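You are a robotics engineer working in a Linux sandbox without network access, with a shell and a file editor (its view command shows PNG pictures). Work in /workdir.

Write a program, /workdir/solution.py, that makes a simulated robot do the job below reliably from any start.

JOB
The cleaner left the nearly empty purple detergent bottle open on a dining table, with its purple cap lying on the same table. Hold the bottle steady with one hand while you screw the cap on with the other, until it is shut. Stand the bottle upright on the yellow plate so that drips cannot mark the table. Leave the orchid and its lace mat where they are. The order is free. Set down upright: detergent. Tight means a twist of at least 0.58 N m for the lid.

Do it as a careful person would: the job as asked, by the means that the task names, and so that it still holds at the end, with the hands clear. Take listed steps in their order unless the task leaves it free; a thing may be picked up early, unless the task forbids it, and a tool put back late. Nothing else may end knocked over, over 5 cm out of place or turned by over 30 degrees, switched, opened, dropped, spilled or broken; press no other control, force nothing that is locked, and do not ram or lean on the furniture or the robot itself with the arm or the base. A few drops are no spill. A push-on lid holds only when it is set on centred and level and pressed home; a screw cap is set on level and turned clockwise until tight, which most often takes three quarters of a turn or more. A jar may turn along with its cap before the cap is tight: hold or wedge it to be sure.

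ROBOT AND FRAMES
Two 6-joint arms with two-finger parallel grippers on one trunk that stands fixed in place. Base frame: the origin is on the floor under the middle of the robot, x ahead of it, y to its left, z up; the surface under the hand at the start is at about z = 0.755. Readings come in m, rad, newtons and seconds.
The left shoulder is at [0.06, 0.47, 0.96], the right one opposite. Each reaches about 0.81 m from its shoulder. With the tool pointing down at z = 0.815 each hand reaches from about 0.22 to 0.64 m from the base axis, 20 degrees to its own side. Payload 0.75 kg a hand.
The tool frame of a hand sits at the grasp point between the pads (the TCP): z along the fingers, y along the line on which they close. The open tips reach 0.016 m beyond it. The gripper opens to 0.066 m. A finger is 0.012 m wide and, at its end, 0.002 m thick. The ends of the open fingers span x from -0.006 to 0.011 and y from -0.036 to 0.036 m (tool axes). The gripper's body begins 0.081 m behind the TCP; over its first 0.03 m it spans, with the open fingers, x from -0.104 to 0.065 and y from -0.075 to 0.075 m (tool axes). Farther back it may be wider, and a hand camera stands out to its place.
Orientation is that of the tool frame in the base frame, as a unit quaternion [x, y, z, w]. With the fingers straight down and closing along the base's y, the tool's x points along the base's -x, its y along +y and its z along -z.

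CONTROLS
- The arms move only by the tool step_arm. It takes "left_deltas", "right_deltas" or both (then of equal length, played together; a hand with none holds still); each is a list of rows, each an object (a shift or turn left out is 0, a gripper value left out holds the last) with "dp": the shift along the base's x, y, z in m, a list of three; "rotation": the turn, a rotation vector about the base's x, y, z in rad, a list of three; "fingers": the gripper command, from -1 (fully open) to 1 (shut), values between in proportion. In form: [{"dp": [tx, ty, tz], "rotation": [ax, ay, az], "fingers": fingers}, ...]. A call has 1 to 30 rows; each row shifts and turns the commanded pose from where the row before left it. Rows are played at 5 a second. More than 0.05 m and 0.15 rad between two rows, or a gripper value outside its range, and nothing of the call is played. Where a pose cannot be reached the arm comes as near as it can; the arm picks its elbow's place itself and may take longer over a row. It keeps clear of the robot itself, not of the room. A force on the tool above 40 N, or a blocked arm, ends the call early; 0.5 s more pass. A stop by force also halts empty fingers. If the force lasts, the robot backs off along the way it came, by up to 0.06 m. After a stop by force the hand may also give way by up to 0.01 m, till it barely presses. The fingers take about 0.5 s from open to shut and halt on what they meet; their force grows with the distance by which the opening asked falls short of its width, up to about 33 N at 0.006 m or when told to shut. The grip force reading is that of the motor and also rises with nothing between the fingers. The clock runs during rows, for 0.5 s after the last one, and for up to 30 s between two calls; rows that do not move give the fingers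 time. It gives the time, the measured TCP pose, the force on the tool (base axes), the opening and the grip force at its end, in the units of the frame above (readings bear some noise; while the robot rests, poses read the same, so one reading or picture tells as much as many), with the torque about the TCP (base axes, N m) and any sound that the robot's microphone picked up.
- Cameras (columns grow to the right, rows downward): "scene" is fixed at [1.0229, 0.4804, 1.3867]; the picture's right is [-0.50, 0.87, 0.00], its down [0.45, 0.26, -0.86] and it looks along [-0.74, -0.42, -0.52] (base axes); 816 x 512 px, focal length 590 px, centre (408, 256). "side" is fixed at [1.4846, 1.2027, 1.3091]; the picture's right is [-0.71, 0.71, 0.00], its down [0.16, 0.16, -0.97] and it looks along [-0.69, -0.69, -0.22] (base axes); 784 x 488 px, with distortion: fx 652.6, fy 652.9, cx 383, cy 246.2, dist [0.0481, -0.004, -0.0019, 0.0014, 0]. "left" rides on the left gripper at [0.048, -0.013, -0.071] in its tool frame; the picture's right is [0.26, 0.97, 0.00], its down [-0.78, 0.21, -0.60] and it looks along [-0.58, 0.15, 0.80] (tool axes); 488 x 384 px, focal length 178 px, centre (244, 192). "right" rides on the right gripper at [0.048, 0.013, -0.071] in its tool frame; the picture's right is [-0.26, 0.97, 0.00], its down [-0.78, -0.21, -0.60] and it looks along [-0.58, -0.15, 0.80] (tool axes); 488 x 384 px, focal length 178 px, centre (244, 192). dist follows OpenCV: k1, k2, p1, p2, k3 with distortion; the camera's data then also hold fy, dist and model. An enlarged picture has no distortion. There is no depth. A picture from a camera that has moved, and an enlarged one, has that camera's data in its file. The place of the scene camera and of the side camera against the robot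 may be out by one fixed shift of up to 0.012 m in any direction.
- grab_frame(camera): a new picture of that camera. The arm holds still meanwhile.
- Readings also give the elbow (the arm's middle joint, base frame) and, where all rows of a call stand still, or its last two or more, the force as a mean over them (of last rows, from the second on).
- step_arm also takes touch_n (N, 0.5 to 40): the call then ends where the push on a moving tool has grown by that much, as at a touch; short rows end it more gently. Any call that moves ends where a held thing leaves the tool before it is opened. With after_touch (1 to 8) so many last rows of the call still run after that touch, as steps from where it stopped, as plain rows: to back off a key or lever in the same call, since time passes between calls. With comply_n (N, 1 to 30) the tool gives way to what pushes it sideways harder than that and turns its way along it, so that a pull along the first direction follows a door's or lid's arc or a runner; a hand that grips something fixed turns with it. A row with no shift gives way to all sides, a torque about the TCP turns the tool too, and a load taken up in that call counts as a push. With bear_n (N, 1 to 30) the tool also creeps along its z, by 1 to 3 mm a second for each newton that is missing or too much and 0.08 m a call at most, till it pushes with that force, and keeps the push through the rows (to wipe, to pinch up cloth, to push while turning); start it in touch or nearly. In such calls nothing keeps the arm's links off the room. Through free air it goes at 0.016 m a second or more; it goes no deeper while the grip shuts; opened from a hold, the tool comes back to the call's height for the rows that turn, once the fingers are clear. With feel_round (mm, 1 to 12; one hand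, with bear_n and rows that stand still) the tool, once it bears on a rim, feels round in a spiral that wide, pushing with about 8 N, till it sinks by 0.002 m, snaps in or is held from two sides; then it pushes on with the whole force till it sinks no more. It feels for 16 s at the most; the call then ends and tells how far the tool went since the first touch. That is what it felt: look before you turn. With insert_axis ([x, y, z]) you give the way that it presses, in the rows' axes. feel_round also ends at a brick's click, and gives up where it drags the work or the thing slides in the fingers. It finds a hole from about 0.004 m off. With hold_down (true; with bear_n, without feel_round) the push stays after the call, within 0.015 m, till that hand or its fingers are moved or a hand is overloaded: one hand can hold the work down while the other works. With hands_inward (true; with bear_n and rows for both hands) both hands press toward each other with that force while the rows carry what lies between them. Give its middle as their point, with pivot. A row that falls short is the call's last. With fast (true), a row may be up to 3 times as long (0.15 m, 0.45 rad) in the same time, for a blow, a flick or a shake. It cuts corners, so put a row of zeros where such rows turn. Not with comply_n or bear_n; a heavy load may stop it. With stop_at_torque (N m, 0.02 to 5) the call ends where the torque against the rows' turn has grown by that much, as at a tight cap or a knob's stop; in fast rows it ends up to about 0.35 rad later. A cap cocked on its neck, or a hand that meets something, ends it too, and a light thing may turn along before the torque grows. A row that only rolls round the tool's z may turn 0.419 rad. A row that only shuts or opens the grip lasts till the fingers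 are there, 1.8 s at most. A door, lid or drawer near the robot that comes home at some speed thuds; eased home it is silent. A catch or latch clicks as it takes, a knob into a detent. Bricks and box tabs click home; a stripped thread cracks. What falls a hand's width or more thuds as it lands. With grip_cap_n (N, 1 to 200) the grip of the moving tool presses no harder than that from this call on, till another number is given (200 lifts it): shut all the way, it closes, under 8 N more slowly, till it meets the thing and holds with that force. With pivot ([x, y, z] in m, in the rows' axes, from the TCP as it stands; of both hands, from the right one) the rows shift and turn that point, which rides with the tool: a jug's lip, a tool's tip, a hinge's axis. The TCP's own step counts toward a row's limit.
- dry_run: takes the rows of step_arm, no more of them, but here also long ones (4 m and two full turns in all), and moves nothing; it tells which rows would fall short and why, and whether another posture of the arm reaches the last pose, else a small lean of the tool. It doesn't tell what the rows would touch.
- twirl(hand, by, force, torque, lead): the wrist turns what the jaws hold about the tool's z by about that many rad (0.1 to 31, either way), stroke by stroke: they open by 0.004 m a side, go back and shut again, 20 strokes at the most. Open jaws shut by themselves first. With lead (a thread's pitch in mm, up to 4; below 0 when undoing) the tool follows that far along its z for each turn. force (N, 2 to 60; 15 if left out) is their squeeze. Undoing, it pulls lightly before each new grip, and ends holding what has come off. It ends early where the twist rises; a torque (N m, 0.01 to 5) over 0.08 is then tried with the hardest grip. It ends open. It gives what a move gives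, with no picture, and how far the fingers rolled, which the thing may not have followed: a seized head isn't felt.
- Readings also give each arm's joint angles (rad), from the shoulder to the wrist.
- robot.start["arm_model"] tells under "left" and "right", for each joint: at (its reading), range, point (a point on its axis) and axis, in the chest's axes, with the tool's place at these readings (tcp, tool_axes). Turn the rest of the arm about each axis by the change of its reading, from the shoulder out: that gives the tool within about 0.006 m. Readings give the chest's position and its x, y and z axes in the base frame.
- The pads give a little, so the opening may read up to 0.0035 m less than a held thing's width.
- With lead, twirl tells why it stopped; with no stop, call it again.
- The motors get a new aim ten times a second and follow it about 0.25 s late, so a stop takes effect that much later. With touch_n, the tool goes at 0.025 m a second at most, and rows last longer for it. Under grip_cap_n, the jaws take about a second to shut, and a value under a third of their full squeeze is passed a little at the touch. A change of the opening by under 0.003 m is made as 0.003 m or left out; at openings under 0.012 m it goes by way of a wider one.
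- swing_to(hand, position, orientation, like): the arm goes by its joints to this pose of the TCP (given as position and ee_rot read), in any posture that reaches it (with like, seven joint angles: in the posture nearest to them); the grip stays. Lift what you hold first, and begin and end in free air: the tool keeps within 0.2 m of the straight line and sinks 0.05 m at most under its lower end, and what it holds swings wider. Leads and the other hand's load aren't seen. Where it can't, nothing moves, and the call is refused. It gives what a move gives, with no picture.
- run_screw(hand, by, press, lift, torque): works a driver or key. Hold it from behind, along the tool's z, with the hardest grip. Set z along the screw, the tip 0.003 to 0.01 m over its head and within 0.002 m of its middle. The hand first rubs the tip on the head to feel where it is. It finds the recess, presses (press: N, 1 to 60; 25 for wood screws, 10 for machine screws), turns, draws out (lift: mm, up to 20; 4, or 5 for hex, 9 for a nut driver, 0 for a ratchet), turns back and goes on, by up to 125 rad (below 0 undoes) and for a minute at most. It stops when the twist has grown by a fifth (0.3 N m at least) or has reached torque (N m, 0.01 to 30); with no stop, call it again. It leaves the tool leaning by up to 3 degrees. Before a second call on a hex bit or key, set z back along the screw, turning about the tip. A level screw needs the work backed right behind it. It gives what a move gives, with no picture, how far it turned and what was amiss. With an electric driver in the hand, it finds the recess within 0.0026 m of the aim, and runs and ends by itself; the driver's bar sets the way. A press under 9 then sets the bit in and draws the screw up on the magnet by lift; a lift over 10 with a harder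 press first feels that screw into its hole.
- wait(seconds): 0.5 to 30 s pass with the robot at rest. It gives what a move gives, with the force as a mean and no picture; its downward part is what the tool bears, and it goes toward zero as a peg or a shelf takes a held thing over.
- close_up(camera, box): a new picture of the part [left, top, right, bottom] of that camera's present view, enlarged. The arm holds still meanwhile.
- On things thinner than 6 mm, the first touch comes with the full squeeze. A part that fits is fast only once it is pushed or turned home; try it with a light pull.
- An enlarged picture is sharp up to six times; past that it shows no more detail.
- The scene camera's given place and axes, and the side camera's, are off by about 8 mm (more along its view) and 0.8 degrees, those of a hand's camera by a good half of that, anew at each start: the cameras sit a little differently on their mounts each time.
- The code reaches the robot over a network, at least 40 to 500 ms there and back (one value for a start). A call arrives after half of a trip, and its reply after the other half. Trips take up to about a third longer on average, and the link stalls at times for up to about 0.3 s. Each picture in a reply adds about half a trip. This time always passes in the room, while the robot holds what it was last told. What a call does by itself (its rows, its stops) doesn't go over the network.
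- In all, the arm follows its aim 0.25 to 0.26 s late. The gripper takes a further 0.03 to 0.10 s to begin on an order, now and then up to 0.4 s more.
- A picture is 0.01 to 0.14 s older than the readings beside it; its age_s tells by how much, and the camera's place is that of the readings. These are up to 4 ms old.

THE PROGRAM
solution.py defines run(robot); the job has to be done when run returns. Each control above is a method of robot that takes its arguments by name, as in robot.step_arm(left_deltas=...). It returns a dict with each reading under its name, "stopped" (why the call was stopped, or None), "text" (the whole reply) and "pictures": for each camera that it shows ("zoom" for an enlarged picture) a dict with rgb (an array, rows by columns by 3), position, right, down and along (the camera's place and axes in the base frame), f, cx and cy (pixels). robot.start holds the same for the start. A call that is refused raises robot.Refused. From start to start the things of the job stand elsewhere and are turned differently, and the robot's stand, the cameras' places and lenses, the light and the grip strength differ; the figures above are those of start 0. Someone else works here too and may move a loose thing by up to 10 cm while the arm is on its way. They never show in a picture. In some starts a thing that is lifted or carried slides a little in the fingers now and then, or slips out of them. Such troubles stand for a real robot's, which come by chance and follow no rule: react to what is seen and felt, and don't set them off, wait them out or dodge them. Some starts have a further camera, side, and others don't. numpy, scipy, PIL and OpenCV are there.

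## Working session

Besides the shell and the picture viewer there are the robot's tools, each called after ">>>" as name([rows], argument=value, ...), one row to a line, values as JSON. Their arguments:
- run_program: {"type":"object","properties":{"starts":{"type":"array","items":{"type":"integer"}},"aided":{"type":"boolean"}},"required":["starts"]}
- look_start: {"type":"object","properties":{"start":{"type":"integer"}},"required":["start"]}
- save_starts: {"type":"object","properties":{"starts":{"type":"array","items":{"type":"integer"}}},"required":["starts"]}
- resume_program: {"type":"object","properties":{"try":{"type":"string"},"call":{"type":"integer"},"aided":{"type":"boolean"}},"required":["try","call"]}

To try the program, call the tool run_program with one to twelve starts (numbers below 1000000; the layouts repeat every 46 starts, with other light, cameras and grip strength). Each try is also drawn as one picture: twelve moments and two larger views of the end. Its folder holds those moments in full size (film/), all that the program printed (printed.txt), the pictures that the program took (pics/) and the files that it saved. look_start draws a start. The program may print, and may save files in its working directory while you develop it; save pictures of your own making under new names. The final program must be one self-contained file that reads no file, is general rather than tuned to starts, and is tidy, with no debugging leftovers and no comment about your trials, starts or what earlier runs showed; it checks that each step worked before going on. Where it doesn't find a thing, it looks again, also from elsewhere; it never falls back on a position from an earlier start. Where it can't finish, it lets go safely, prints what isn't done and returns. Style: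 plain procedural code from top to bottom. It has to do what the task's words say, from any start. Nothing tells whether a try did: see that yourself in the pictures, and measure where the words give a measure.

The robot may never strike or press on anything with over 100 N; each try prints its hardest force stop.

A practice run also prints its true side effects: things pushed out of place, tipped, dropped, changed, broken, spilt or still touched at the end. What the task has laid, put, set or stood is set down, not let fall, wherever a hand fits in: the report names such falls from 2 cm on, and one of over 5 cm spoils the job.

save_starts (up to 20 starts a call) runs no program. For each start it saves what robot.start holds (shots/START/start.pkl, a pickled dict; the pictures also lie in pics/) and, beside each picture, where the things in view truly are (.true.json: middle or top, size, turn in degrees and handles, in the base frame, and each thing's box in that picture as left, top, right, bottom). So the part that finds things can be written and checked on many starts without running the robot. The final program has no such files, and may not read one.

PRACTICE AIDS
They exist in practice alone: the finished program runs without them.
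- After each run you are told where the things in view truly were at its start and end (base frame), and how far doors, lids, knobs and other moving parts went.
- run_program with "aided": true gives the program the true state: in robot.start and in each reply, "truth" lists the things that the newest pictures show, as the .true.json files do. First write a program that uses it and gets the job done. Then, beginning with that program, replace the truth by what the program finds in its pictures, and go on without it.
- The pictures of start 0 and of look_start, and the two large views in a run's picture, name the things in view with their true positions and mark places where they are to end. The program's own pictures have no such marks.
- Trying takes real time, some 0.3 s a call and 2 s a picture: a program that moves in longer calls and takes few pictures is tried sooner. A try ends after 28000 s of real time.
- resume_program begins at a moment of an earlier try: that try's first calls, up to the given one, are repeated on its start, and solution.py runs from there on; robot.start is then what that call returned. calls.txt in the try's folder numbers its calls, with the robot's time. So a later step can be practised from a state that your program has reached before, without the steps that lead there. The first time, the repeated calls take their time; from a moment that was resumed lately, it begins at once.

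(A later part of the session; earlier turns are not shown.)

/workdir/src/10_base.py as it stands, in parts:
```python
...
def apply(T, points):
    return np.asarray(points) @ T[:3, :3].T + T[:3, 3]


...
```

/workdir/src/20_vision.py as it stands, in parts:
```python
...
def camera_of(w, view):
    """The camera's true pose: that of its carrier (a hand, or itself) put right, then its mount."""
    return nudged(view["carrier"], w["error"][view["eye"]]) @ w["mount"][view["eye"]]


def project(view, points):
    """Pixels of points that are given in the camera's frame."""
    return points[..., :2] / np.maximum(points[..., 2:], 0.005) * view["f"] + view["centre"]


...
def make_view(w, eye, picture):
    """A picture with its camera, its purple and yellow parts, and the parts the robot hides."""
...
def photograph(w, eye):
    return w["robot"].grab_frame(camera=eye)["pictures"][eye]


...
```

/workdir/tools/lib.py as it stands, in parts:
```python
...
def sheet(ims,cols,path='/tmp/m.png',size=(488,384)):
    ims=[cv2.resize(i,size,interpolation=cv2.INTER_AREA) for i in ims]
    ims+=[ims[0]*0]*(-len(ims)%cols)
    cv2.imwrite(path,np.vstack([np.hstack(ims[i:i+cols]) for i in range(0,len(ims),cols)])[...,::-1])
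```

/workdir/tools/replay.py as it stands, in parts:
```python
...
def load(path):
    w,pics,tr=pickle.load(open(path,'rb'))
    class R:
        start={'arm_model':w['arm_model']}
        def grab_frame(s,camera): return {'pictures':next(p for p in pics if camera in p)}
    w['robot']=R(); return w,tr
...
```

```bash
cd /workdir && cat src/50_steps.py src/60_run.py
```

```text
# ---------------------------------------------------------------- picking up and setting down

def passes_others(w, name, poses):
    """Whether a thing that is carried low through these poses keeps clear of the bottle and the cap."""
    if "cap" not in w["thing"]:
        return True
    pairs = [(T, w["thing"]["cap"]) if name == "bottle" else (w["thing"]["bottle"], T) for T in poses]
    offsets = np.array([apply(np.linalg.inv(bottle), cap[:3, 3])[:2] for bottle, cap in pairs])
    room = np.linalg.norm(np.maximum(abs(offsets) - (0.05, 0.018), 0), axis=1) - 0.025 - CAP_WIDTH / 2
    return room.min() >= min(0.012, room[0] - 0.001)


def hold_of(w, name):
    """The height on a thing's axis at which it is grasped, and its width there."""
    if name == "cap":
        return CAP_GRIP, CAP_WIDTH
    return (NECK_GRIP, NECK_WIDTH) if "cap" in w["shape"] else (SEAT_Z + CAP_GRIP, CAP_WIDTH)


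def plan_carry(w, name, hands, goals):
    """The easiest grasp of a thing that can take it to one of the goals.

    goals holds (cost, pose) pairs. Returns the hand, the tool's pose in the thing's frame and the
    goal, or None.
    """
    T, height, options = w["thing"][name], hold_of(w, name)[0], []
    others = [n for n in w["thing"] if n not in (name, "plate")]
    for hand, tilt, turn in product(hands, np.radians(np.arange(0, 51, 10)), YAWS - np.pi):
        start = backed(tool_pose(apply(T, (0, 0, height)), bearing(w, hand, T[:3, 3]) + turn, tilt), PAD)
        grip = np.linalg.inv(T) @ start
        ease = min(comfort(w, hand, P) for P in (backed(start, HOVER), raised(start, LIFT)))
        if ease > 0 and clearance(w, hand, [start, backed(start, HOVER)], others) > 0.007:
            for cost, goal in goals:
                least = min(ease, comfort(w, hand, raised(goal @ grip, HOVER)))
                spin = abs(wrap(yaw_of(goal) - yaw_of(T)))
                cost += tilt + 0.1 * abs(turn) + (0.05 + 0.5 * tilt) * spin - 2 * min(least, 0.2)
                options += [(cost, hand, grip, goal)] if least > 0 else []
    for _, hand, grip, goal in sorted(options, key=lambda option: option[0])[:300]:
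        way = path(w, hand, raised(T @ grip, LIFT), raised(goal @ grip, LIFT), 0.02)
        if (min(comfort(w, hand, P) for P in way) > 0 and clearance(w, hand, way, others) > 0.009
                and passes_others(w, name, [P @ np.linalg.inv(grip) for P in way])
                and route(w, hand, backed(T @ grip, HOVER))):
            return hand, grip, goal
    return None


def has_moved(w, things):
    """Whether anything is no longer where it was."""
    changes = [difference(w["thing"][name], T) for name, T in things.items() if name in w["thing"]]
    return len(changes) < len(things) or any(
        np.linalg.norm(change[:3]) > 0.012 or np.linalg.norm(change[3:]) > 0.25 for change in changes)


def reach_for(w, hand, name, grip):
    """Bring the open fingers round a thing, by sight. False if anything moves or the hand is stopped."""
    things = dict(w["thing"])
    way = route(w, hand, backed(things[name] @ grip, HOVER))
    if way is None:
        return False
    for k in range(0, len(way), 5):
        if k:
            look(w)
        if has_moved(w, things) or not move(w, hand, way[k:k + 5]):
            return False
    for distance in (HOVER, 0.7 * HOVER):
        settle(w, hand, backed(w["thing"][name] @ grip, distance), 0.003)
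        look(w)
        if name not in w["seen"] or hand not in w["sighted"] or has_moved(w, things):
            return False
    target = w["thing"][name] @ grip
    settle(w, hand, backed(target, 0.6 * HOVER), 0.0015)
    return move(w, hand, [target], SLOW_PACE) and settle(w, hand, target, 0.002) < 0.004


def pinch(w, hand, width):
    """Shut the fingers. True if they hold something of this width."""
    return abs(set_fingers(w, hand, 0) + 0.001 - width) < 0.004


def pick(w, hand, name, grip):
    """Take hold of a thing by its cap or neck. True if it is held."""
    if reach_for(w, hand, name, grip) and pinch(w, hand, hold_of(w, name)[1]):
        w["held"][name] = hand, np.linalg.inv(true_tool(w, hand)) @ w["thing"][name]
    return name in w["held"]


def let_go(w, hand):
    """Open the fingers and draw the hand back along them until it is clear of the things."""
    w["held"] = {name: hold for name, hold in w["held"].items() if hold[0] != hand}
    set_fingers(w, hand, OPENING)
    target = backed(true_tool(w, hand), HOVER + 0.005)
    for _ in range(3):
        if clearance(w, hand, [true_tool(w, hand)], w["thing"]) < 0.015:
            move(w, hand, [target], CARRY_PACE)


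def withdraw(w, hand):
    """Bring a hand, open and empty, to its waiting place."""
    if w["now"][hand + "_width"] < OPENING - 0.004:
        let_go(w, hand)
    for _ in range(3):
        if np.linalg.norm(true_tool(w, hand)[:3, 3] - WATCH[hand][0]) > 0.04:
            travel(w, hand, watch_pose(w, hand))


def tool_for(w, name, T):
    """The pose of the holding hand that puts a thing at T."""
    return T @ np.linalg.inv(w["held"][name][1])


def lift(w, name, height):
    """Raise a held thing straight up to a height; the joints' friction eats part of each move."""
    start = w["thing"].get(name)
    for _ in range(4):
        if name in w["held"] and w["thing"][name][2, 3] < height - 0.007:
            move(w, w["held"][name][0], [tool_for(w, name, raised(start, height - start[2, 3]))], CARRY_PACE)
    return name in w["held"]


def set_down(w, name, goal):
    """Lower a held thing on to goal until it bears there."""
    hand = w["held"][name][0]
    settle(w, hand, tool_for(w, name, raised(goal, 0.012)), 0.002)
    for _ in range(4):
        if name in w["held"] and w["thing"][name][2, 3] > goal[2, 3] + 0.001:
            play(w, hand, [{}] * 8, bear_n=2, insert_axis=[0, 0, -1])
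    if name in w["held"]:
        w["thing"][name] = standing(*w["thing"][name][:2, 3], yaw_of(w["thing"][name]), goal[2, 3])


def carry(w, name, hand, grip, goal):
    """Pick a thing up, carry it low in short stretches with a look after each, and set it down at goal.

    A goal on the plate follows the plate.
    """
    withdraw(w, HANDS[hand == "left"])
    plated = gap(goal, w["thing"]["plate"]) < 0.01
    height = goal[2, 3] + LIFT
    if pick(w, hand, name, grip):
        for _ in range(14):
            if not lift(w, name, height):
                break
            look(w)
            T = w["thing"][name]
            goal = on_plate(w, yaw_of(goal)) if plated else goal
            if gap(T, goal) < 0.012 and abs(wrap(yaw_of(T) - yaw_of(goal))) < 0.15:
                break
            if T[2, 3] > height - 0.01:
                ends = [tool_for(w, name, standing(*P[:2, 3], yaw_of(P), height)) for P in (T, goal)]
                move(w, hand, [path(w, hand, *ends, 0.01)[:10][-1]], CARRY_PACE)
        if name in w["held"]:
            set_down(w, name, goal)
    let_go(w, hand)


def bring(w, name, hands, goals):
    """Carry a thing to one of the goals, given as (cost, pose). False if no way is found."""
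    plan = plan_carry(w, name, hands, goals)
    if plan:
        carry(w, name, *plan)
    return plan is not None


# ---------------------------------------------------------------- getting ready

def wake(robot):
    """Bring the hands to their waiting places, calibrate the cameras and find the things."""
    start = robot.start
    w = {"robot": robot, "now": start, "shape": dict(SHAPES), "thing": {}, "held": {},
         "error": dict.fromkeys(EYES, np.zeros(6)), "expected": dict.fromkeys(EYES, np.zeros(6)),
         "sightings": {hand: {} for hand in HANDS}, "told_mount": {"scene": np.eye(4)}, "shoulder": {},
         "seen": set(), "sighted": set(), "turned": 0.0, "tight": False}
    for hand in HANDS:
        camera = reported_camera(start["pictures"][hand])
        w["told_mount"][hand] = np.linalg.inv(read_tool(w, hand)) @ camera
        w["shoulder"][hand] = np.add(start["chest position"], start["arm_model"][hand]["point"][1])
    w["mount"] = dict(w["told_mount"])
    first = {eye: make_view(w, eye, start["pictures"][eye]) for eye in EYES}
    locate(w, [first["scene"]], "plate")
    if "plate" in w["thing"]:
        w["landmark"] = w["thing"].pop("plate")
    for hand in ("right", "left"):
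        move(w, hand, [watch_pose(w, hand)])
    calibrate(w, first)
    return w


def find_things(w):
    """Look, if need be also from elsewhere. True if the places of all things are known."""
    look(w)
    for shift in (0, 0.12, -0.12):
        if w["seen"] != set(w["shape"]):
            for hand in HANDS:
                if w["now"][hand + "_width"] > OPENING - 0.004:
                    travel(w, hand, watch_pose(w, hand, shift))
            look(w)
    if "plate" in w["thing"]:
        w.setdefault("landmark", w["thing"]["plate"])
    return len(w["thing"]) == len(w["shape"])


def on_plate(w, yaw):
    return standing(*w["thing"]["plate"][:2, 3], yaw, TABLE_Z + PLATE_FLOOR)


def table_spots(w, xs, ys):
    """Places on the table, counted from where the plate stood at first."""
    return [standing(*w["landmark"][:2, 3] + offset, WORK_YAW) for offset in product(xs, ys)]


def free_spots(w, name):
    """Other places on the table with room for a thing."""
    radius = {"bottle": 0.075, "cap": 0.04, "plate": PLATE_RADIUS}
    return [T for T in table_spots(w, (-0.11, -0.05, 0.01), np.arange(-0.4, 0.06, 0.05))
            if all(gap(T, P) > (0.04 if other == name else radius[name] + radius[other])
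                   for other, P in w["thing"].items())]


def turned_all_ways(spots):
    return [(cost, T @ pose(turn=yaw * UP)) for cost, T in spots for yaw in YAWS]


def shift(w, name, toward):
    """Move a thing with either hand to a free spot, the nearer to a place the better."""
    return bring(w, name, HANDS, turned_all_ways((10 * gap(T, toward), T) for T in free_spots(w, name))[::2])


def handle_grip():
    return backed(tool_pose(HANDLE_AT, np.pi, np.pi / 2 - 0.25), -0.002)


def work_ease(w, T):
    """How well a bottle at T suits the right hand at its handle and the left hand over its neck."""
    over = tool_pose(apply(T, (0, 0, NECK_TOP + 0.06)), bearing(w, "left", T[:3, 3]))
    return min(comfort(w, "left", over), comfort(w, "right", T @ handle_grip()),
               10 * (gap(T, w["thing"]["plate"]) - PLATE_RADIUS - 0.07))


def work_place(w):
    spots = table_spots(w, np.arange(-0.11, -0.03, 0.01), np.arange(-0.35, -0.05, 0.01))
    return max(spots, key=lambda T: work_ease(w, T))


def at_work_place(w):
    """Whether the bottle stands well enough; with a loose cap on it, it is not lifted if that can be helped."""
    bottle, place = w["thing"]["bottle"], work_place(w)
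    if "cap" not in w["shape"]:
        return work_ease(w, bottle) > 0
    return (gap(bottle, place) < 0.03 and abs(wrap(yaw_of(bottle) - WORK_YAW)) < 0.3
            and work_ease(w, bottle) > work_ease(w, place) - 0.12)


def upright_grip(w, cap):
    """The left tool's pose, in the frame of a cap at this pose, for a grasp from straight above.

    None if that is out of reach, or if the cap is in the bottle's way.
    """
    if gap(cap, work_place(w)) > 0.15:
        for turn in sorted(YAWS - np.pi, key=abs)[:13]:
            tool = backed(tool_pose(apply(cap, (0, 0, CAP_GRIP)), bearing(w, "left", cap[:3, 3]) + turn), PAD)
            way = [raised(tool, height) for height in np.arange(0, 0.21, 0.05)]
            if min(comfort(w, "left", P) for P in way) > 0 and clearance(w, "left", way, ["bottle"]) > 0.009:
                return np.linalg.inv(cap) @ tool
    return None


def stage_cap(w):
    """Move the cap to where it can be taken from straight above: on the plate, if that is in reach."""
    for spots in ([on_plate(w, 0)], free_spots(w, "cap")):
        if bring(w, "cap", ["left"], turned_all_ways((0, T) for T in spots if upright_grip(w, T) is not None)):
            return True
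    return (not at_work_place(w) and bring_bottle(w)) or shift(w, "cap", w["landmark"]) or shift(
        w, "bottle", standing(0, -0.2))


def bring_bottle(w):
    """Stand the bottle where both hands reach it, its handle toward the right hand; if need be in stages."""
    withdraw(w, "right")
    place = work_place(w)
    goals = [(1.5 * min(abs(yaw), 0.6) + 0.1 * abs(yaw), place @ pose(turn=yaw * UP)) for yaw in YAWS - np.pi]
    return bring(w, "bottle", HANDS, goals) or shift(w, "bottle", place)


def hold_bottle(w):
    withdraw(w, "left")
    if not (reach_for(w, "right", "bottle", handle_grip()) and pinch(w, "right", HANDLE_WIDTH)):
        let_go(w, "right")


# ---------------------------------------------------------------- the cap

def cap_offset(w):
    """The cap's foot in the bottle's frame, and how far the cap leans against the bottle."""
    T = np.linalg.inv(w["thing"]["bottle"]) @ w["thing"]["cap"]
    return T[:3, 3], lean_of(T)


def over_neck(w, height):
    """The left tool's pose that holds the cap this high over the neck, on a slope that ends on its axis.

    Down that slope each joint keeps turning one way, so its friction does not put the hand off. The
    fingers close along the arm, since the cap cannot tip that way if it catches on the rim.
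    """
    bottle = w["thing"]["bottle"]
    heading = bearing(w, "left", bottle[:3, 3])
    spin = yaw_of(w["thing"]["cap"]) - yaw_of(true_tool(w, "left") @ FINGERS_DOWN) + heading + np.pi / 2
    aside = apply(pose(turn=heading * UP), (0.35, 0.25, 0)) * (height - 0.004) * (1 + 30 * height)
    return tool_for(w, "cap", pose(aside) @ bottle @ pose((0, 0, NECK_TOP + height), (spin - yaw_of(bottle)) * UP))


def line_up(w, tolerance):
    """Bring the held cap just over the neck, by sight. True if it is centred and level there."""
    if not (lift(w, "cap", TABLE_Z + NECK_TOP + 0.035) and move(w, "left", [over_neck(w, 0.04)], CARRY_PACE)):
        return False
    for step in range(16):
        if step == 0 or cap_offset(w)[0][2] < NECK_TOP + 0.011:
            look_closely(w)
        foot, lean = cap_offset(w)
        height = min(foot[2] - NECK_TOP, 0.045)
        if height < 0.006:
            return np.linalg.norm(foot[:2]) < tolerance and lean < 0.035 and {"bottle", "cap"} <= w["seen"]
        if not move(w, "left", [over_neck(w, max(min(0.75 * height, height - 0.003), 0.004))], SLOW_PACE):
            break
    return False


def seat(w):
    """Press the cap down the neck, feeling round if it catches. True if it sits low and level."""
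    for press in ({"bear_n": 5}, {"bear_n": 8, "feel_round": 3}, {"bear_n": 5}):
        if "cap" in w["held"] and cap_offset(w)[0][2] > SEAT_Z + 0.005:
            play(w, "left", [{}] * 15, **press)
    if "cap" not in w["held"]:
        return False
    look_closely(w)
    foot, lean = cap_offset(w)
    return foot[2] < SEAT_Z + 0.006 and lean < 0.1


def put_cap_on(w):
    """Fetch the cap and set it on the neck; from then on it counts as a part of the bottle.

    If that fails the cap may have tipped between the fingers, so it is set down for a new grasp.
    """
    home = w["thing"]["cap"]
    if (pick(w, "left", "cap", upright_grip(w, home))
            and any(line_up(w, tolerance) for tolerance in (0.001, 0.0012, 0.0016, 0.002)) and seat(w)):
        del w["held"]["cap"], w["thing"]["cap"], w["shape"]["cap"]
        w["shape"]["bottle"] = SHAPES["bottle"] + [SHAPES["cap"][0] + SEAT_Z * UP]
        return
    if gap(home, w["thing"]["plate"]) < PLATE_RADIUS + CAP_WIDTH / 2:
        home = on_plate(w, yaw_of(home))
    if lift(w, "cap", TABLE_Z + NECK_TOP + 0.025):
        high = raised(home, w["thing"]["cap"][2, 3] - home[2, 3])
        move(w, "left", [tool_for(w, "cap", T) for T in (high, raised(home, LIFT))], CARRY_PACE)
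    if "cap" in w["held"]:
        set_down(w, "cap", home)
    let_go(w, "left")


def wrist(w):
    """The left wrist's angle; it falls as the hand turns clockwise."""
    return w["now"]["left_joint angles"][6]


def roll(w, angle, **options):
    """Turn the left hand clockwise about the direction of its fingers."""
    count = int(abs(angle) / 0.1) + 1
    turn = read_tool(w, "left")[:3, 2] * angle / count
    return play(w, "left", [row(np.r_[0, 0, 0, turn])] * count + [{}], **options)


def twist(w):
    """The clockwise twist of the left hand, as a mean of a few readings."""
    readings = []
    for _ in range(3):
        take_reply(w, w["robot"].wait(seconds=0.5))
        readings.append(-np.dot(w["now"]["left_torque"], read_tool(w, "left")[:3, 2]))
    return np.mean(readings)


def both_hold(w):
    return is_steadied(w) and abs(w["now"]["left_width"] - CAP_WIDTH) < 0.0035


def play_both(w, changes):
    rows = {hand + "_deltas": [row(change / 2)] * 2 + [{}] for hand, change in zip(HANDS, changes)}
    return take_reply(w, w["robot"].step_arm(**rows))


def tighten(w):
    """Turn on in small steps while the twist grows, then take the strain off. True if it got tight.

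    The arms give way to the twist, so each step also presses both hands back to their places.
    """
    places = np.array([w["now"][hand + "_position"] for hand in HANDS])
    strain, felt = np.zeros((2, 6)), [0.0]
    for step in range(30):
        if (np.mean(felt[-2:]) >= TIGHT or (felt[-1] < SNUG and step > 8) or wrist(w) < -WRIST_TURN
                or not both_hold(w)):
            break
        push = np.zeros((2, 6))
        push[:, :2] = (places - [w["now"][hand + "_position"] for hand in HANDS])[:, :2].clip(-0.003, 0.003)
        strain += push
        push[0, 3:] = read_tool(w, "left")[:3, 2] * 0.03 * (felt[-1] < TIGHT)
        play_both(w, push)
        felt.append(twist(w))
    tight = np.mean(felt[-2:]) >= TIGHT and both_hold(w)
    play_both(w, -strain)
    for _ in range(10):
        if twist(w) < SNUG:
            break
        roll(w, -0.03)
    return tight


def screw_cap(w):
    """Turn the cap by one stroke of the wrist, and tighten it if it comes home."""
    bottle = w["thing"]["bottle"]
    heading = bearing(w, "left", bottle[:3, 3]) + WRIST_TURN - 0.1
    grip = np.linalg.inv(bottle) @ backed(tool_pose(apply(bottle, (0, 0, SEAT_Z + CAP_GRIP)), heading), PAD)
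    if both_hold(w) or (reach_for(w, "left", "bottle", grip) and pinch(w, "left", CAP_WIDTH)):
        for _ in range(6):
            room = wrist(w) + WRIST_TURN - 1.0          # the rest is kept for tightening
            if room < 0.1 or w["tight"] or not both_hold(w):
                break
            before = wrist(w)
            free = roll(w, min(room, 2.8), stop_at_torque=SNUG, bear_n=4) and twist(w) < SNUG
            w["turned"] += before - wrist(w)
            if not free and w["turned"] < LEAST_TURN:   # cocked: back out of the thread and start again
                roll(w, -min(w["turned"] + 0.5, WRIST_TURN - wrist(w)))
                w["turned"] = 0.0
            elif not free:
                w["tight"] = tighten(w)
    let_go(w, "left")


# ---------------------------------------------------------------- the job

def stand_on_plate(w):
    withdraw(w, "right")
    look(w)
    return bring(w, "bottle", HANDS, turned_all_ways([(0, on_plate(w, 0))])) or shift(w, "bottle", w["landmark"])


def is_on_plate(w):
    return ({"bottle", "plate"} <= w["seen"] and gap(w["thing"]["bottle"], w["thing"]["plate"]) < 0.015
            and lean_of(w["thing"]["bottle"]) < 0.1)


def run(robot):
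    w = wake(robot)
    for _ in range(20):
        if not find_things(w) or (w["tight"] and is_on_plate(w)):
            break
        if w["tight"]:
            stand_on_plate(w)
        elif "cap" in w["thing"] and upright_grip(w, w["thing"]["cap"]) is None:
            stage_cap(w)
        elif not is_steadied(w) and not at_work_place(w):
            bring_bottle(w)
        elif not is_steadied(w):
            hold_bottle(w)
        elif "cap" in w["thing"]:
            put_cap_on(w)
        else:
            screw_cap(w)
    for hand in HANDS:
        withdraw(w, hand)
    look(w)
    print("The cap is tight." if w["tight"] else "Not done: the cap is not screwed on tight.")
    print("The bottle stands on the plate." if is_on_plate(w) else "Not done: the bottle is not on the plate.")
```

```bash
cd /workdir && cat tools/dev.py tools/replay.py tools/steps.sh tools/brief.sh tools/bad.sh tools/sub.py tools/build.sh; ls runs/017_start18 | head -80
```

```text
# ================= dev only
import pickle, time, os
np.set_printoptions(precision=1, suppress=True, linewidth=220)
_NAME = {'laundry detergent': 'bottle', 'lid': 'cap', 'waffle plate': 'plate'}
_D = {'truth': {}, 'n': 0, 'calls': 0, 'pics': [], 'log': open('dev.txt', 'w')}
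def log(*a):
    print(*a, file=_D['log'], flush=True)
class Proxy:
    def __init__(s, r): s.r = r; s.start = r.start; s.Refused = r.Refused
    def __getattr__(s, k):
        def f(**kw):
            try:
                rep = getattr(s.r, k)(**kw)
            except Exception as e:
                log('   REFUSED', k, e); raise
            _D['calls'] += 1
            for t in rep.get('truth') or []:
                if t['name'] in _NAME: _D['truth'][_NAME[t['name']]] = t
            if k == 'wait':
                pass
            elif k not in ('grab_frame', 'close_up', 'dry_run'):
                h = kw.get('hand') or ('left' if 'left_deltas' in kw or k == 'wait' else 'right')
                rows = kw.get(h + '_deltas', [])
                log('   #%d' % _D['calls'], k, h, len(rows), np.sum([r.get('dp', [0, 0, 0]) for r in rows] + [[0, 0, 0]], axis=0) * 1000,
                    {a: b for a, b in kw.items() if 'deltas' not in a and a != 'hand'} or '', [r['fingers'] for r in rows if 'fingers' in r] or '',
                    't', rep['clock'], 'p', np.array(rep[h + '_position']) * 1000, 'F', np.array(rep[h + '_wrist_force']), 'M', rep[h + '_torque'], 'w', rep[h + '_width'], rep[h + '_grip_force'],
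                    'STOP ' + str(rep['stopped'])[:130] if rep['stopped'] else '')
                extra = [l for l in rep['text'].split('\n') if not l.startswith(('left_', 'right_', 'chest', 'clock', 'stopped')) and 'joints allow' not in l]
                if extra: log('      TEXT', ' | '.join(extra)[:700])
            else:
                _D['pics'].append(rep['pictures'])
            return rep
        return f
def overlay(w, view):
    im = view['rgb'].astype(np.uint8).copy(); im[view['hidden'] > 0] = im[view['hidden'] > 0] * 0.8 + (25, 0, 0)
    for n, P, N, off, found, sz in match_outlines(w, view, list(w['thing']), .0025):
        px = project(view, apply(np.linalg.inv(camera_of(w, view)) @ w['thing'][n], P))
        for a, o, f in zip(px, off, found):
            cv2.circle(im, tuple(np.round(a).astype(int)), 1 if im.shape[1] > 600 else 0, (0, 255, 0) if f and abs(o) < max(1, .0015 / sz) else (255, 0, 0), -1)
    return im
def report(w, views, tag):
    _D['n'] += 1
    log('LOOK', _D['n'], tag, 'seen', sorted(w['seen']), 'sighted', sorted(w['sighted']), 'held', list(w['held']),
        *[v['eye'][0] + '(' + ' '.join(n[0] + '%d:%.2f' % agreement(w, v, n) for n in w['thing']) + ')' for v in views])
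    log('     err', *[(h[0], np.r_[w['error'][h][:3] * 1000, np.degrees(w['error'][h][3:])]) for h in HANDS], 'dev', *[np.r_[(w['error'][h] - w['expected'][h])[:3] * 1000, np.degrees((w['error'][h] - w['expected'][h])[3:])] for h in HANDS], 'cpu %.1f' % _D['cpu'])
    for n, T in w['thing'].items():
        t = _D['truth'].get(n); mid = apply(T, (0, 0, {'bottle': .114, 'cap': .02, 'plate': .007}[n]))
        log('     ', n, T[:3, 3] * 1000, 'yaw %.0f lean %.1f' % (np.degrees(yaw_of(T)), np.degrees(lean_of(T))),
            *(('| true', np.array(t['centre']) * 1000, 'off', (mid - t['centre']) * 1000, 'yaw', t['yaw'], 'tilt', t['tilt'], t['foot_top_z']) if t else ()))
    ims = [overlay(w, v) for v in views]
    ims = [cv2.resize(i, (i.shape[1] * 384 // i.shape[0], 384), interpolation=cv2.INTER_AREA) for i in ims]
    cv2.imwrite('look%02d.jpg' % _D['n'], np.hstack(ims)[..., ::-1], [1, 92])
def save(w, name):
    log('SAVE', name, 'after call', _D['calls'])
    pickle.dump({k: v for k, v in w.items() if k != 'robot'}, open(name + '.pkl', 'wb'))
def load(robot, path):
    w = pickle.load(open(path, 'rb')); w['robot'] = robot; return w
_look = look
def look(w, *a, **k):
    import inspect
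    import copy
    before = copy.deepcopy({k: v for k, v in w.items() if k not in ('robot', 'now')}); before['now'] = {k: v for k, v in w['now'].items() if k != 'pictures'}
    _D['pics'] = []
    before['arm_model'] = w['robot'].start['arm_model']; t0 = time.process_time()
    views = _look(w, *a, **k); _D['cpu'] = time.process_time() - t0
    if w['seen'] != set(w['shape']) or len(w['sighted']) < len(views): pickle.dump((before, _D['pics'], dict(_D['truth'])), open('bad%02d.pkl' % (_D['n'] + 1), 'wb'))
    report(w, views, inspect.stack()[1].function); return views
_plan = plan_carry
def plan_carry(w, name, *a):
    t = time.process_time(); p = _plan(w, name, *a)
    if p:
        G = w['thing'][name] @ p[1]
        log('PLAN', name, p[0], 'tilt %.0f' % np.degrees(np.pi - lean_of(G)), 'heading %.0f' % np.degrees(yaw_of(G @ FINGERS_DOWN)), 'goal', p[2][:3, 3] * 1000, '%.0f' % np.degrees(yaw_of(p[2])), '%.1fs' % (time.process_time() - t))
    else: log('PLAN', name, 'none')
    return p
def rel(w):
    d = np.linalg.inv(w['thing']['bottle']) @ w['thing']['cap']; R = w['thing']['bottle'][:3, :3]
    g = w['held']['cap'][1] if 'cap' in w['held'] else np.eye(4)
    log('   REL cap on neck', R @ (d[:3, 3] - (0, 0, NECK_TOP)) * 1000, 'lean', np.degrees(R @ (d[:3, 2] - UP))[:2], 'cap in hand', g[:3, 3] * 1000, np.degrees(g[:2, 2]), 'tool lean', np.degrees(-true_tool(w, 'left')[:2, 2]))

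def _wrap(name, after=None, saving=False):
    f = globals()[name]
    def g(w, *a, **k):
        if saving:
            _D['step'] = _D.get('step', 0) + 1; log('STEP', name); save(w, 's%02d_%s' % (_D['step'], name))
        out = f(w, *a, **k)
        if after: after(w, out)
        return out
    globals()[name] = g
for _n in ('stage_cap', 'bring_bottle', 'hold_bottle', 'put_cap_on', 'screw_cap', 'stand_on_plate'): _wrap(_n, saving=True)
for _n in ('reach_for', 'pinch', 'line_up', 'seat', 'tighten'): _wrap(_n, lambda w, out, n=_n: log('  RESULT', n, out))
def _tw(w, out):
    t = _D['truth']; log('      twist %.2f j7 %.2f' % (out, wrist(w)), 'right', np.array(w['now']['right_position']) * 1000, w['now']['right_width'], 'left', np.array(w['now']['left_position']) * 1000, w['now']['left_width'], 'rF', np.array(w['now']['right_wrist_force']), 'cap', t.get('cap', {}).get('yaw'), 'bottle', t.get('bottle', {}).get('yaw'), t.get('bottle', {}).get('tilt'))
_wrap('twist', _tw)
_wrap('find_anew', lambda w, out: log('     ANEW'))
_wrap('look_closely', lambda w, out: (rel(w) if 'cap' in w['thing'] else 0, report(w, out, 'zoom')))
_run = run
def run(robot):
    global wake
    if RESUME: wake = lambda robot: load(robot, RESUME)
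    _run(Proxy(robot))
RESUME = None
exec(open('/workdir/tools/lib.py').read())
def load(path):
    w,pics,tr=pickle.load(open(path,'rb'))
    class R:
        start={'arm_model':w['arm_model']}
        def grab_frame(s,camera): return {'pictures':next(p for p in pics if camera in p)}
    w['robot']=R(); return w,tr
def line(w,views): return ' '.join(v['eye'][0] + '(' + ' '.join(n[0] + '%d:%.2f' % agreement(w, v, n) for n in w['thing']) + ')' for v in views)
#!/bin/bash
# usage: steps.sh NNN -- one line per step for each start of a batch
for d in /workdir/runs/$1_start*; do echo "=== $(basename $d) anew $(grep -c ANEW $d/dev.txt) bad $(ls $d | grep -c '^bad')"; grep -E "STEP|RESULT|STOP|REFUSED|PLAN" $d/dev.txt | sed -E 's/ +/ /g; s/.*STOP stopped in row/!/; s/\(left hand\): (the )?//; s/RESULT //; s/STEP /@/; s/(reach_for|pinch) True/./; s/PLAN (cap|bottle) //; s/tilt //; s/heading //; s/ goal.*//' | cut -c1-30 | tr '\n' ' ' | sed -E 's/ +/ /g; s/\. \./../g'; echo; done
#!/bin/bash
# usage: brief.sh run_dir  -- the main events of a try
grep -E "STEP|PLAN|RESULT|STOP|REL|twist|TEXT|REFUSED|SAVE" /workdir/runs/$1/dev.txt | sed -E 's/ +/ /g' | cut -c1-${2:-230}
#!/bin/bash
# usage: bad.sh run_dir -- the looks in which something was not seen
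cd /workdir/runs/$1; for f in bad*.pkl; do [ -f $f ] || continue; n=${f#bad}; n=${n%.pkl}; n=$((10#$n)); grep -A${2:-0} "^LOOK $n " dev.txt | sed -E "s/ +/ /g; s/'//g; s/array//g" | cut -c1-250; done
def sub(path, a, b):
    s=open(path).read(); assert s.count(a)==1, (path,a,s.count(a))
    open(path,'w').write(s.replace(a,b))
def subf(path, name, new):
    import re
    s=open(path).read()
    m=re.search(r'^def %s\(.*?(?=^\n\n(?:def |# ---|[A-Z_]+ = )|\Z)'%name, s, re.S|re.M); assert m,(path,name)
    open(path,'w').write(s[:m.start()]+new.strip('\n')+'\n'+s[m.end():])
B,V,S,A,C,R,D=['/workdir/'+p for p in ('src/10_base.py','src/20_vision.py','src/30_survey.py','src/40_arms.py','src/50_steps.py','src/60_run.py','tools/dev.py')]
#!/bin/bash
# usage: build.sh [extra files...]
cd /workdir; cat src/[0-9]*.py "$@" > solution.py; python3 -c "import ast;ast.parse(open('solution.py').read())"; wc -l solution.py
bad102.pkl
bad106.pkl
bad109.pkl
bad119.pkl
bad121.pkl
bad123.pkl
bad125.pkl
bad127.pkl
bad128.pkl
bad129.pkl
bad130.pkl
bad131.pkl
bad132.pkl
bad133.pkl
bad134.pkl
bad135.pkl
bad136.pkl
bad137.pkl
bad138.pkl
bad139.pkl
bad140.pkl
bad141.pkl
bad142.pkl
bad143.pkl
bad144.pkl
bad145.pkl
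bad146.pkl
bad147.pkl
bad148.pkl
bad149.pkl
bad150.pkl
bad151.pkl
bad152.pkl
bad153.pkl
bad154.pkl
bad155.pkl
bad156.pkl
bad157.pkl
bad158.pkl
bad159.pkl
bad160.pkl
bad161.pkl
bad162.pkl
bad163.pkl
bad164.pkl
bad165.pkl
bad166.pkl
bad167.pkl
bad168.pkl
bad169.pkl
bad170.pkl
bad30.pkl
bad34.pkl
bad70.pkl
bad74.pkl
bad79.pkl
bad80.pkl
bad82.pkl
bad84.pkl
bad86.pkl
bad87.pkl
bad88.pkl
bad90.pkl
bad91.pkl
bad92.pkl
bad94.pkl
bad96.pkl
bad97.pkl
calls.txt
dev.txt
film
film.png
look01.jpg
look02.jpg
look03.jpg
look04.jpg
look05.jpg
look06.jpg
look07.jpg
look08.jpg
```

```bash
cd /workdir && tools/steps.sh 017; cat start0/pics/000_scene.json | head -30
```

```text
=== 017_start10 anew 8 bad 2
@stage_cap left 30 -100 .. @bring_bottle left 30 -53 .. @hold_bottle .. @put_cap_on .. line_up True seat False @put_cap_on .. line_up False line_up True ! 15 it sank and bears again, seat False @put_cap_on .. line_up False line_up True ! 15 it sank and bears again, seat True @screw_cap @screw_cap .. ! 12 torque grew by the amount tighten True @stand_on_plate left 0 -52 .. 
=== 017_start11 anew 9 bad 0
@stage_cap left 10 -30 .. @bring_bottle left 30 -52 .. @hold_bottle .. @put_cap_on .. line_up True seat True @screw_cap ! 22 torque grew by the amount ! 4 torque grew by the amount @screw_cap .. ! 19 torque grew by the amount tighten True @stand_on_plate left 0 -41 .. 
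=== 017_start12 anew 1 bad 0
@stage_cap left 0 -34 .. @bring_bottle left 20 -49 .. @hold_bottle .. @put_cap_on .. line_up True seat True @screw_cap @screw_cap .. ! 24 torque grew by the amount tighten True @stand_on_plate left 0 -45 .. 
=== 017_start13 anew 14 bad 4
@stage_cap left 10 -30 .. @bring_bottle left 30 -51 .. @bring_bottle left 0 -24 .. @hold_bottle .. @put_cap_on .. line_up True ! 15 it sank and bears again, seat True @screw_cap @screw_cap .. ! 13 torque grew by the amount tighten True @stand_on_plate left 0 -39 .. 
=== 017_start14 anew 1 bad 0
@stage_cap left 0 -35 .. @bring_bottle left 10 -56 .. @hold_bottle .. @put_cap_on .. line_up True ! 15 it sank and bears again, seat False @put_cap_on .. line_up True seat True @screw_cap @screw_cap .. ! 12 torque grew by the amount tighten True @stand_on_plate left 0 -46 .. 
=== 017_start15 anew 7 bad 0
@stage_cap left 10 -35 .. @bring_bottle left 40 -54 .. @hold_bottle .. @put_cap_on .. line_up False line_up False line_up True seat True @screw_cap @screw_cap .. ! 22 torque grew by the amount tighten False @screw_cap .. ! 3 torque grew by the amount tighten True @stand_on_plate left 10 -41 .. 
=== 017_start16 anew 8 bad 1
@stage_cap left 30 -70 .. @bring_bottle left 20 -53 .. @bring_bottle left 0 -63 .. @hold_bottle .. @put_cap_on .. line_up False line_up True seat True @screw_cap @screw_cap .. ! 12 torque grew by the amount tighten True @stand_on_plate left 0 -48 .. 
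=== 017_start17 anew 10 bad 4
@stage_cap left 10 -35 .. @bring_bottle left 10 -51 .. @hold_bottle .. @put_cap_on .. line_up True seat True @screw_cap @screw_cap .. ! 12 torque grew by the amount tighten True @stand_on_plate left 0 -43 .. 
=== 017_start18 anew 113 bad 68
@stage_cap left 10 -40 .. @bring_bottle right 40 44 .. @hold_bottle .. @put_cap_on .. line_up False line_up False line_up False line_up False ! 5 force on the tool passed i ! 4 force on the tool passed i @put_cap_on reach_for False @put_cap_on reach_for False @put_cap_on reach_for False @put_cap_on reach_for False @put_cap_on reach_for False @put_cap_on reach_for False @put_cap_on reach_for False @put_cap_on . pinch False @put_cap_on reach_for False @put_cap_on reach_for False @put_cap_on .. line_up False ! 13 force on the tool passed line_up False line_up False ! 4 force on the tool passed i line_up False ! 2 force on the tool passed i @stage_cap none none @bring_bottle left 0 -56 reach_for False @bring_bottle left 0 -53 .. @hold_bottle .. @put_cap_on reach_for False @put_cap_on reach_for False 
=== 017_start4 anew 7 bad 0
@stage_cap left 10 -35 .. @bring_bottle left 40 -50 .. @hold_bottle .. @put_cap_on .. line_up True seat True @screw_cap @screw_cap .. ! 27 torque grew by the amount tighten False ! 3 torque grew by the amount tighten False @screw_cap .. ! 3 torque grew by the amount tighten True @stand_on_plate left 10 -42 .. 
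=== 017_start7 anew 2 bad 0
@stage_cap left 10 -30 .. @bring_bottle left 30 -51 .. @hold_bottle .. @put_cap_on .. line_up True seat True @screw_cap @screw_cap .. ! 13 torque grew by the amount tighten True @stand_on_plate left 0 -40 .. 
=== 017_start8 anew 1 bad 0
@stage_cap left 0 -34 .. @bring_bottle left 10 -37 .. @hold_bottle .. @put_cap_on .. line_up True seat True @screw_cap @screw_cap .. ! 12 torque grew by the amount tighten True @stand_on_plate left 0 -45 .. 
{"position": [1.0229, 0.4804, 1.3867], "right": [-0.4962, 0.8682, 0.0], "down": [0.4498, 0.2571, -0.8553], "along": [-0.7426, -0.4244, -0.5181], "f": 590.4, "cx": 408.0, "cy": 256.0, "age_s": 0.089}
```

```bash
cd /workdir && tools/bad.sh 017_start18 | head -24; cat tools/lib.py; grep -n "^LOOK\|STEP" runs/017_start18/dev.txt | sed -E "s/ +/ /g; s/'//g" | sed -n '58,100p' | cut -c1-220
```

```text
LOOK 102 find_things seen [bottle, plate] sighted [left, scene] held [] s(p264:1.00 b112:0.61 c32:0.59) l(p97:1.00 b109:0.52 c205:0.47)
LOOK 106 reach_for seen [bottle, plate] sighted [left, scene] held [] s(p263:1.00 c23:0.57 b111:0.56) l(p95:1.00 c215:0.52 b108:0.60)
LOOK 109 reach_for seen [bottle, cap, plate] sighted [scene] held [] s(p262:1.00 c25:0.80 b118:0.64) l(p94:0.99 c221:0.45 b105:0.55)
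LOOK 119 look_closely seen [cap, plate] sighted [scene] held [cap] s(p229:1.00 c46:0.70 b139:0.02) l(p0:0.00 c43:0.91 b175:0.03)
LOOK 121 look_closely seen [cap, plate] sighted [left, scene] held [cap] s(p232:1.00 c54:0.85 b20:0.10) l(p0:0.00 c131:0.98 b0:0.00)
LOOK 123 look_closely seen [cap, plate] sighted [left, scene] held [cap] s(p262:1.00 c58:0.74 b30:0.37) l(p0:0.00 c130:0.99 b0:0.00)
LOOK 125 look_closely seen [cap, plate] sighted [left, scene] held [cap] s(p264:1.00 c28:0.93 b95:0.04) l(p0:0.00 c135:0.79 b0:0.00)
LOOK 127 find_things seen [plate] sighted [scene] held [] s(p268:1.00 b91:0.03 c0:0.00) l(p0:0.00 b0:0.00 c109:0.00)
LOOK 128 find_things seen [plate] sighted [left, scene] held [] s(p268:1.00 b137:0.31 c0:0.00) l(p168:0.99 b131:0.53 c0:0.00)
LOOK 129 find_things seen [plate] sighted [left, scene] held [] s(p265:1.00 b140:0.39 c0:0.00) l(p195:1.00 b0:0.00 c0:0.00)
LOOK 130 find_things seen [plate] sighted [scene] held [] s(p267:1.00 b141:0.33 c0:0.00) l(p0:0.00 b25:0.56 c0:0.00)
LOOK 131 reach_for seen [bottle, plate] sighted [left, right, scene] held [] s(p260:1.00 b207:0.66 c83:0.00) l(p158:1.00 b225:0.70 c0:0.00) r(p72:1.00 b148:0.83 c0:0.00)
LOOK 132 find_things seen [bottle, plate] sighted [left, right, scene] held [] s(p264:1.00 b203:0.70 c83:0.00) l(p157:0.99 b225:0.72 c0:0.00) r(p72:1.00 b149:0.83 c0:0.00)
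LOOK 133 find_things seen [bottle, plate] sighted [left, right, scene] held [] s(p269:1.00 b207:0.64 c83:0.00) l(p163:1.00 b184:0.70 c0:0.00) r(p68:1.00 b149:0.79 c0:0.00)
LOOK 134 find_things seen [bottle, plate] sighted [left, right, scene] held [] s(p266:1.00 b207:0.65 c83:0.00) l(p200:1.00 b0:0.00 c0:0.00) r(p79:0.97 b147:0.89 c0:0.00)
LOOK 135 find_things seen [bottle, plate] sighted [left, right, scene] held [] s(p267:1.00 b209:0.64 c83:0.00) l(p0:0.00 b106:0.76 c0:0.00) r(p94:1.00 b92:0.79 c0:0.00)
LOOK 136 reach_for seen [bottle, plate] sighted [left, right, scene] held [] s(p267:1.00 b206:0.62 c83:0.00) l(p157:1.00 b246:0.76 c0:0.00) r(p68:1.00 b140:0.81 c0:0.00)
LOOK 137 reach_for seen [bottle, plate] sighted [left, right, scene] held [] s(p265:1.00 b208:0.67 c83:0.00) l(p264:0.98 b344:0.94 c73:0.00) r(p68:1.00 b147:0.89 c0:0.00)
LOOK 138 reach_for seen [bottle, plate] sighted [left, right, scene] held [] s(p267:1.00 b205:0.67 c83:0.00) l(p266:0.99 b355:0.96 c82:0.00) r(p68:1.00 b144:0.83 c0:0.00)
LOOK 139 reach_for seen [bottle, plate] sighted [left, right, scene] held [] s(p267:1.00 b207:0.64 c83:0.00) l(p273:0.98 b373:0.96 c79:0.00) r(p69:0.99 b143:0.87 c0:0.00)
LOOK 140 carry seen [bottle, plate] sighted [left, right, scene] held [bottle] s(p267:1.00 b185:0.68 c83:0.00) l(p255:0.99 b344:0.99 c79:0.00) r(p62:1.00 b122:0.91 c0:0.00)
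LOOK 141 carry seen [bottle, plate] sighted [left, right, scene] held [bottle] s(p266:1.00 b191:0.78 c83:0.00) l(p182:0.96 b339:0.99 c0:0.00) r(p33:0.97 b97:0.90 c0:0.00)
LOOK 142 find_things seen [bottle, plate] sighted [left, right, scene] held [] s(p264:1.00 b211:0.76 c83:0.00) l(p210:0.99 b364:0.96 c0:0.00) r(p40:1.00 b121:0.79 c0:0.00)
LOOK 143 find_things seen [bottle, plate] sighted [left, right, scene] held [] s(p268:1.00 b208:0.75 c83:0.00) l(p155:1.00 b179:0.68 c0:0.00) r(p39:1.00 b135:0.76 c0:0.00)
import glob,pickle,json,sys,time
src=''.join(open(f).read() for f in sorted(glob.glob('/workdir/src/[0-9]*.py')))
exec(src)
np.set_printoptions(precision=1,suppress=True,linewidth=200)
class Fake:
    def __init__(s,start): s.start=start
def blank(start):
    w={'robot':Fake(start),'now':start,'thing':{},'held':{},'shape':dict(SHAPES)}
    eyes=list(start['pictures'])
    w['error']={e:np.zeros(6) for e in eyes}
    w['told_mount']={e:np.linalg.inv(read_tool(w,e))@reported_camera(start['pictures'][e]) if e in HANDS else np.eye(4) for e in eyes}
    w['mount']=dict(w['told_mount']); return w
NAME={'laundry detergent':'bottle','lid':'cap','waffle plate':'plate'}
def truth(s):
    th={}
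    for f in glob.glob(f'/workdir/shots/{s}/pics/*.true.json'):
        for t in json.load(open(f))['things']:
            if t['name'] in NAME: th[NAME[t['name']]]=t
    return th
def overlay(w,view,scale=1):
    im=view['rgb'].astype(np.uint8).copy(); im[view['hidden']>0]=im[view['hidden']>0]*0.7+(40,0,0)
    for n,P,N,off,found,sz in match_outlines(w,view,list(w['thing']),.002):
        px=project(view,apply(np.linalg.inv(camera_of(w,view))@w['thing'][n],P))
        for a,o,f in zip(px,off,found): cv2.circle(im,tuple(np.round(a).astype(int)),1 if im.shape[1]>600 else 0,(0,255,0) if f and abs(o)<max(1,.0012/sz) else (255,0,0),-1)
    return im
def sheet(ims,cols,path='/tmp/m.png',size=(488,384)):
    ims=[cv2.resize(i,size,interpolation=cv2.INTER_AREA) for i in ims]
    ims+=[ims[0]*0]*(-len(ims)%cols)
    cv2.imwrite(path,np.vstack([np.hstack(ims[i:i+cols]) for i in range(0,len(ims),cols)])[...,::-1])
402:LOOK 54 look_closely seen [bottle, cap, plate] sighted [left, scene] held [cap] s(c43:0.56 p267:1.00 b110:0.56) l(c191:0.85 p189:1.00 b57:0.96)
408:LOOK 55 zoom seen [bottle, cap, plate] sighted [left, scene] held [cap] s(c183:0.50 p0:0.00 b262:0.89) l(c196:0.86 p190:1.00 b57:0.95)
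414:LOOK 56 look_closely seen [bottle, cap, plate] sighted [left, scene] held [cap] s(c42:0.60 p269:1.00 b109:0.56) l(c191:0.90 p193:1.00 b57:0.98)
420:LOOK 57 zoom seen [bottle, cap, plate] sighted [left, scene] held [cap] s(c184:0.51 p0:0.00 b256:0.91) l(c184:0.92 p194:1.00 b55:1.00)
426:LOOK 58 look_closely seen [bottle, cap, plate] sighted [left, scene] held [cap] s(c43:0.60 p268:1.00 b108:0.57) l(c181:0.90 p202:1.00 b56:0.95)
432:LOOK 59 zoom seen [bottle, cap, plate] sighted [left, scene] held [cap] s(c178:0.50 p0:0.00 b245:0.92) l(c179:0.90 p203:1.00 b60:0.88)
450:LOOK 60 look_closely seen [bottle, cap, plate] sighted [left, scene] held [cap] s(c44:0.50 p267:1.00 b104:0.45) l(c181:0.97 p197:0.99 b63:0.90)
456:LOOK 61 zoom seen [bottle, cap, plate] sighted [left, scene] held [cap] s(c179:0.48 p0:0.00 b238:0.97) l(c170:0.99 p199:0.99 b70:0.83)
463:LOOK 62 look_closely seen [bottle, cap, plate] sighted [left, scene] held [cap] s(c42:0.48 p269:1.00 b104:0.51) l(c164:0.99 p195:1.00 b67:0.91)
469:LOOK 63 zoom seen [bottle, cap, plate] sighted [left, scene] held [cap] s(c175:0.53 p0:0.00 b239:0.97) l(c161:0.99 p195:1.00 b67:0.91)
476:LOOK 64 look_closely seen [bottle, cap, plate] sighted [left, scene] held [cap] s(c44:0.55 p267:1.00 b102:0.46) l(c160:0.97 p196:1.00 b65:0.94)
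482:LOOK 65 zoom seen [bottle, cap, plate] sighted [left, scene] held [cap] s(c177:0.54 p0:0.00 b238:0.88) l(c160:0.97 p200:1.00 b66:0.92)
490:LOOK 66 look_closely seen [bottle, cap, plate] sighted [left, scene] held [cap] s(c42:0.60 p267:1.00 b107:0.43) l(c165:0.98 p197:1.00 b64:0.95)
496:LOOK 67 zoom seen [bottle, cap, plate] sighted [left, scene] held [cap] s(c174:0.51 p0:0.00 b231:0.84) l(c168:0.98 p196:1.00 b71:0.83)
513:LOOK 68 look_closely seen [bottle, cap, plate] sighted [left, scene] held [cap] s(c44:0.61 p265:1.00 b100:0.33) l(c168:0.96 p199:1.00 b65:0.85)
519:LOOK 69 zoom seen [bottle, cap, plate] sighted [left, scene] held [cap] s(c175:0.51 p0:0.00 b225:0.80) l(c164:0.96 p194:0.99 b69:0.72)
560:LOOK 70 find_things seen [bottle, plate] sighted [left, scene] held [] s(p268:1.00 b119:0.61 c0:0.00) l(p212:1.00 b218:0.45 c0:0.00)
568:LOOK 71 find_things seen [bottle, cap, plate] sighted [left, scene] held [] s(p266:1.00 b111:0.68 c58:0.93) l(p162:1.00 b148:0.74 c0:0.00)
573:STEP put_cap_on
578:LOOK 72 reach_for seen [bottle, cap, plate] sighted [left, scene] held [] s(p268:1.00 b110:0.65 c57:0.74) l(p191:1.00 b106:0.62 c125:0.35)
586:LOOK 73 reach_for seen [bottle, cap, plate] sighted [left, scene] held [] s(p266:1.00 b109:0.64 c52:0.13) l(p99:1.00 b96:0.45 c186:0.65)
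595:LOOK 74 find_things seen [cap, plate] sighted [left, scene] held [] s(p268:1.00 b115:0.59 c51:0.16) l(p102:1.00 b104:0.53 c189:0.66)
603:LOOK 75 find_things seen [bottle, cap, plate] sighted [left, scene] held [] s(p264:1.00 b111:0.62 c58:0.93) l(p173:1.00 b146:0.71 c0:0.00)
608:STEP put_cap_on
613:LOOK 76 reach_for seen [bottle, cap, plate] sighted [left, scene] held [] s(p260:1.00 b112:0.65 c57:0.84) l(p193:1.00 b104:0.66 c118:0.33)
621:LOOK 77 reach_for seen [bottle, cap, plate] sighted [left, scene] held [] s(p262:1.00 b112:0.62 c52:0.17) l(p98:1.00 b103:0.50 c186:0.65)
630:LOOK 78 find_things seen [bottle, cap, plate] sighted [left, scene] held [] s(p260:1.00 b113:0.60 c52:0.15) l(p97:1.00 b102:0.53 c186:0.66)
635:STEP put_cap_on
642:LOOK 79 reach_for seen [bottle, plate] sighted [left, scene] held [] s(p266:1.00 b112:0.62 c27:0.48) l(p92:1.00 b114:0.50 c215:0.53)
651:LOOK 80 find_things seen [bottle, plate] sighted [left, scene] held [] s(p268:1.00 b115:0.63 c27:0.41) l(p94:1.00 b106:0.45 c219:0.54)
659:LOOK 81 find_things seen [bottle, cap, plate] sighted [left, scene] held [] s(p268:1.00 b113:0.64 c58:0.93) l(p170:1.00 b148:0.69 c0:0.00)
664:STEP put_cap_on
669:LOOK 82 reach_for seen [bottle, plate] sighted [left, scene] held [] s(p267:1.00 b118:0.64 c55:0.29) l(p197:1.00 b107:0.61 c121:0.50)
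681:LOOK 83 reach_for seen [bottle, cap, plate] sighted [left, scene] held [] s(p267:1.00 b111:0.62 c41:0.27) l(p90:1.00 b105:0.57 c199:0.60)
690:LOOK 84 find_things seen [plate] sighted [left, scene] held [] s(p266:1.00 b110:0.58 c39:0.28) l(p91:1.00 b107:0.59 c198:0.57)
698:LOOK 85 find_things seen [bottle, cap, plate] sighted [left, scene] held [] s(p268:1.00 b113:0.65 c58:0.93) l(p169:1.00 b148:0.67 c0:0.00)
703:STEP put_cap_on
708:LOOK 86 reach_for seen [bottle, plate] sighted [left, scene] held [] s(p265:1.00 b114:0.65 c58:0.38) l(p196:1.00 b111:0.67 c119:0.50)
720:LOOK 87 reach_for seen [plate] sighted [left, scene] held [] s(p260:1.00 b111:0.59 c36:0.31) l(p92:1.00 b105:0.53 c203:0.57)
729:LOOK 88 find_things seen [plate] sighted [left, scene] held [] s(p267:1.00 b110:0.60 c35:0.34) l(p90:1.00 b107:0.57 c205:0.59)
737:LOOK 89 find_things seen [bottle, cap, plate] sighted [left, scene] held [] s(p267:1.00 c60:0.93 b112:0.64) l(p166:1.00 c0:0.00 b149:0.63)
742:STEP put_cap_on
747:LOOK 90 reach_for seen [bottle, plate] sighted [left, scene] held [] s(p265:1.00 c59:0.34 b115:0.62) l(p196:1.00 c124:0.51 b105:0.67)
```

```bash
cd /workdir && cat > /tmp/a.py <<'E'
exec(open('/workdir/tools/replay.py').read())
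ims=[]
for n in (79,119):
    w,tr=load('/workdir/runs/017_start18/bad%02d.pkl'%n)
    for eye in ('scene','left'):
        v=make_view(w,eye,photograph(w,eye))
        rgb=v['rgb'].astype(np.uint8); p=v['colour']['cap']
        m=np.dstack([np.clip(p*500+60,0,255)]*3).astype(np.uint8); m[p>0.18,1]=0
        if eye=='scene':
            c=project(v,apply(np.linalg.inv(camera_of(w,v)),apply(w['thing']['bottle'],(0,0,.12)))).astype(int)
            sl=(slice(max(c[1]-130,0),c[1]+110),slice(c[0]-130,c[0]+175)); rgb=rgb[sl]; m=m[sl]
        ims+=[rgb,m]
sheet(ims,4)
E
python3 /tmp/a.py
```

```text
(no output)
```

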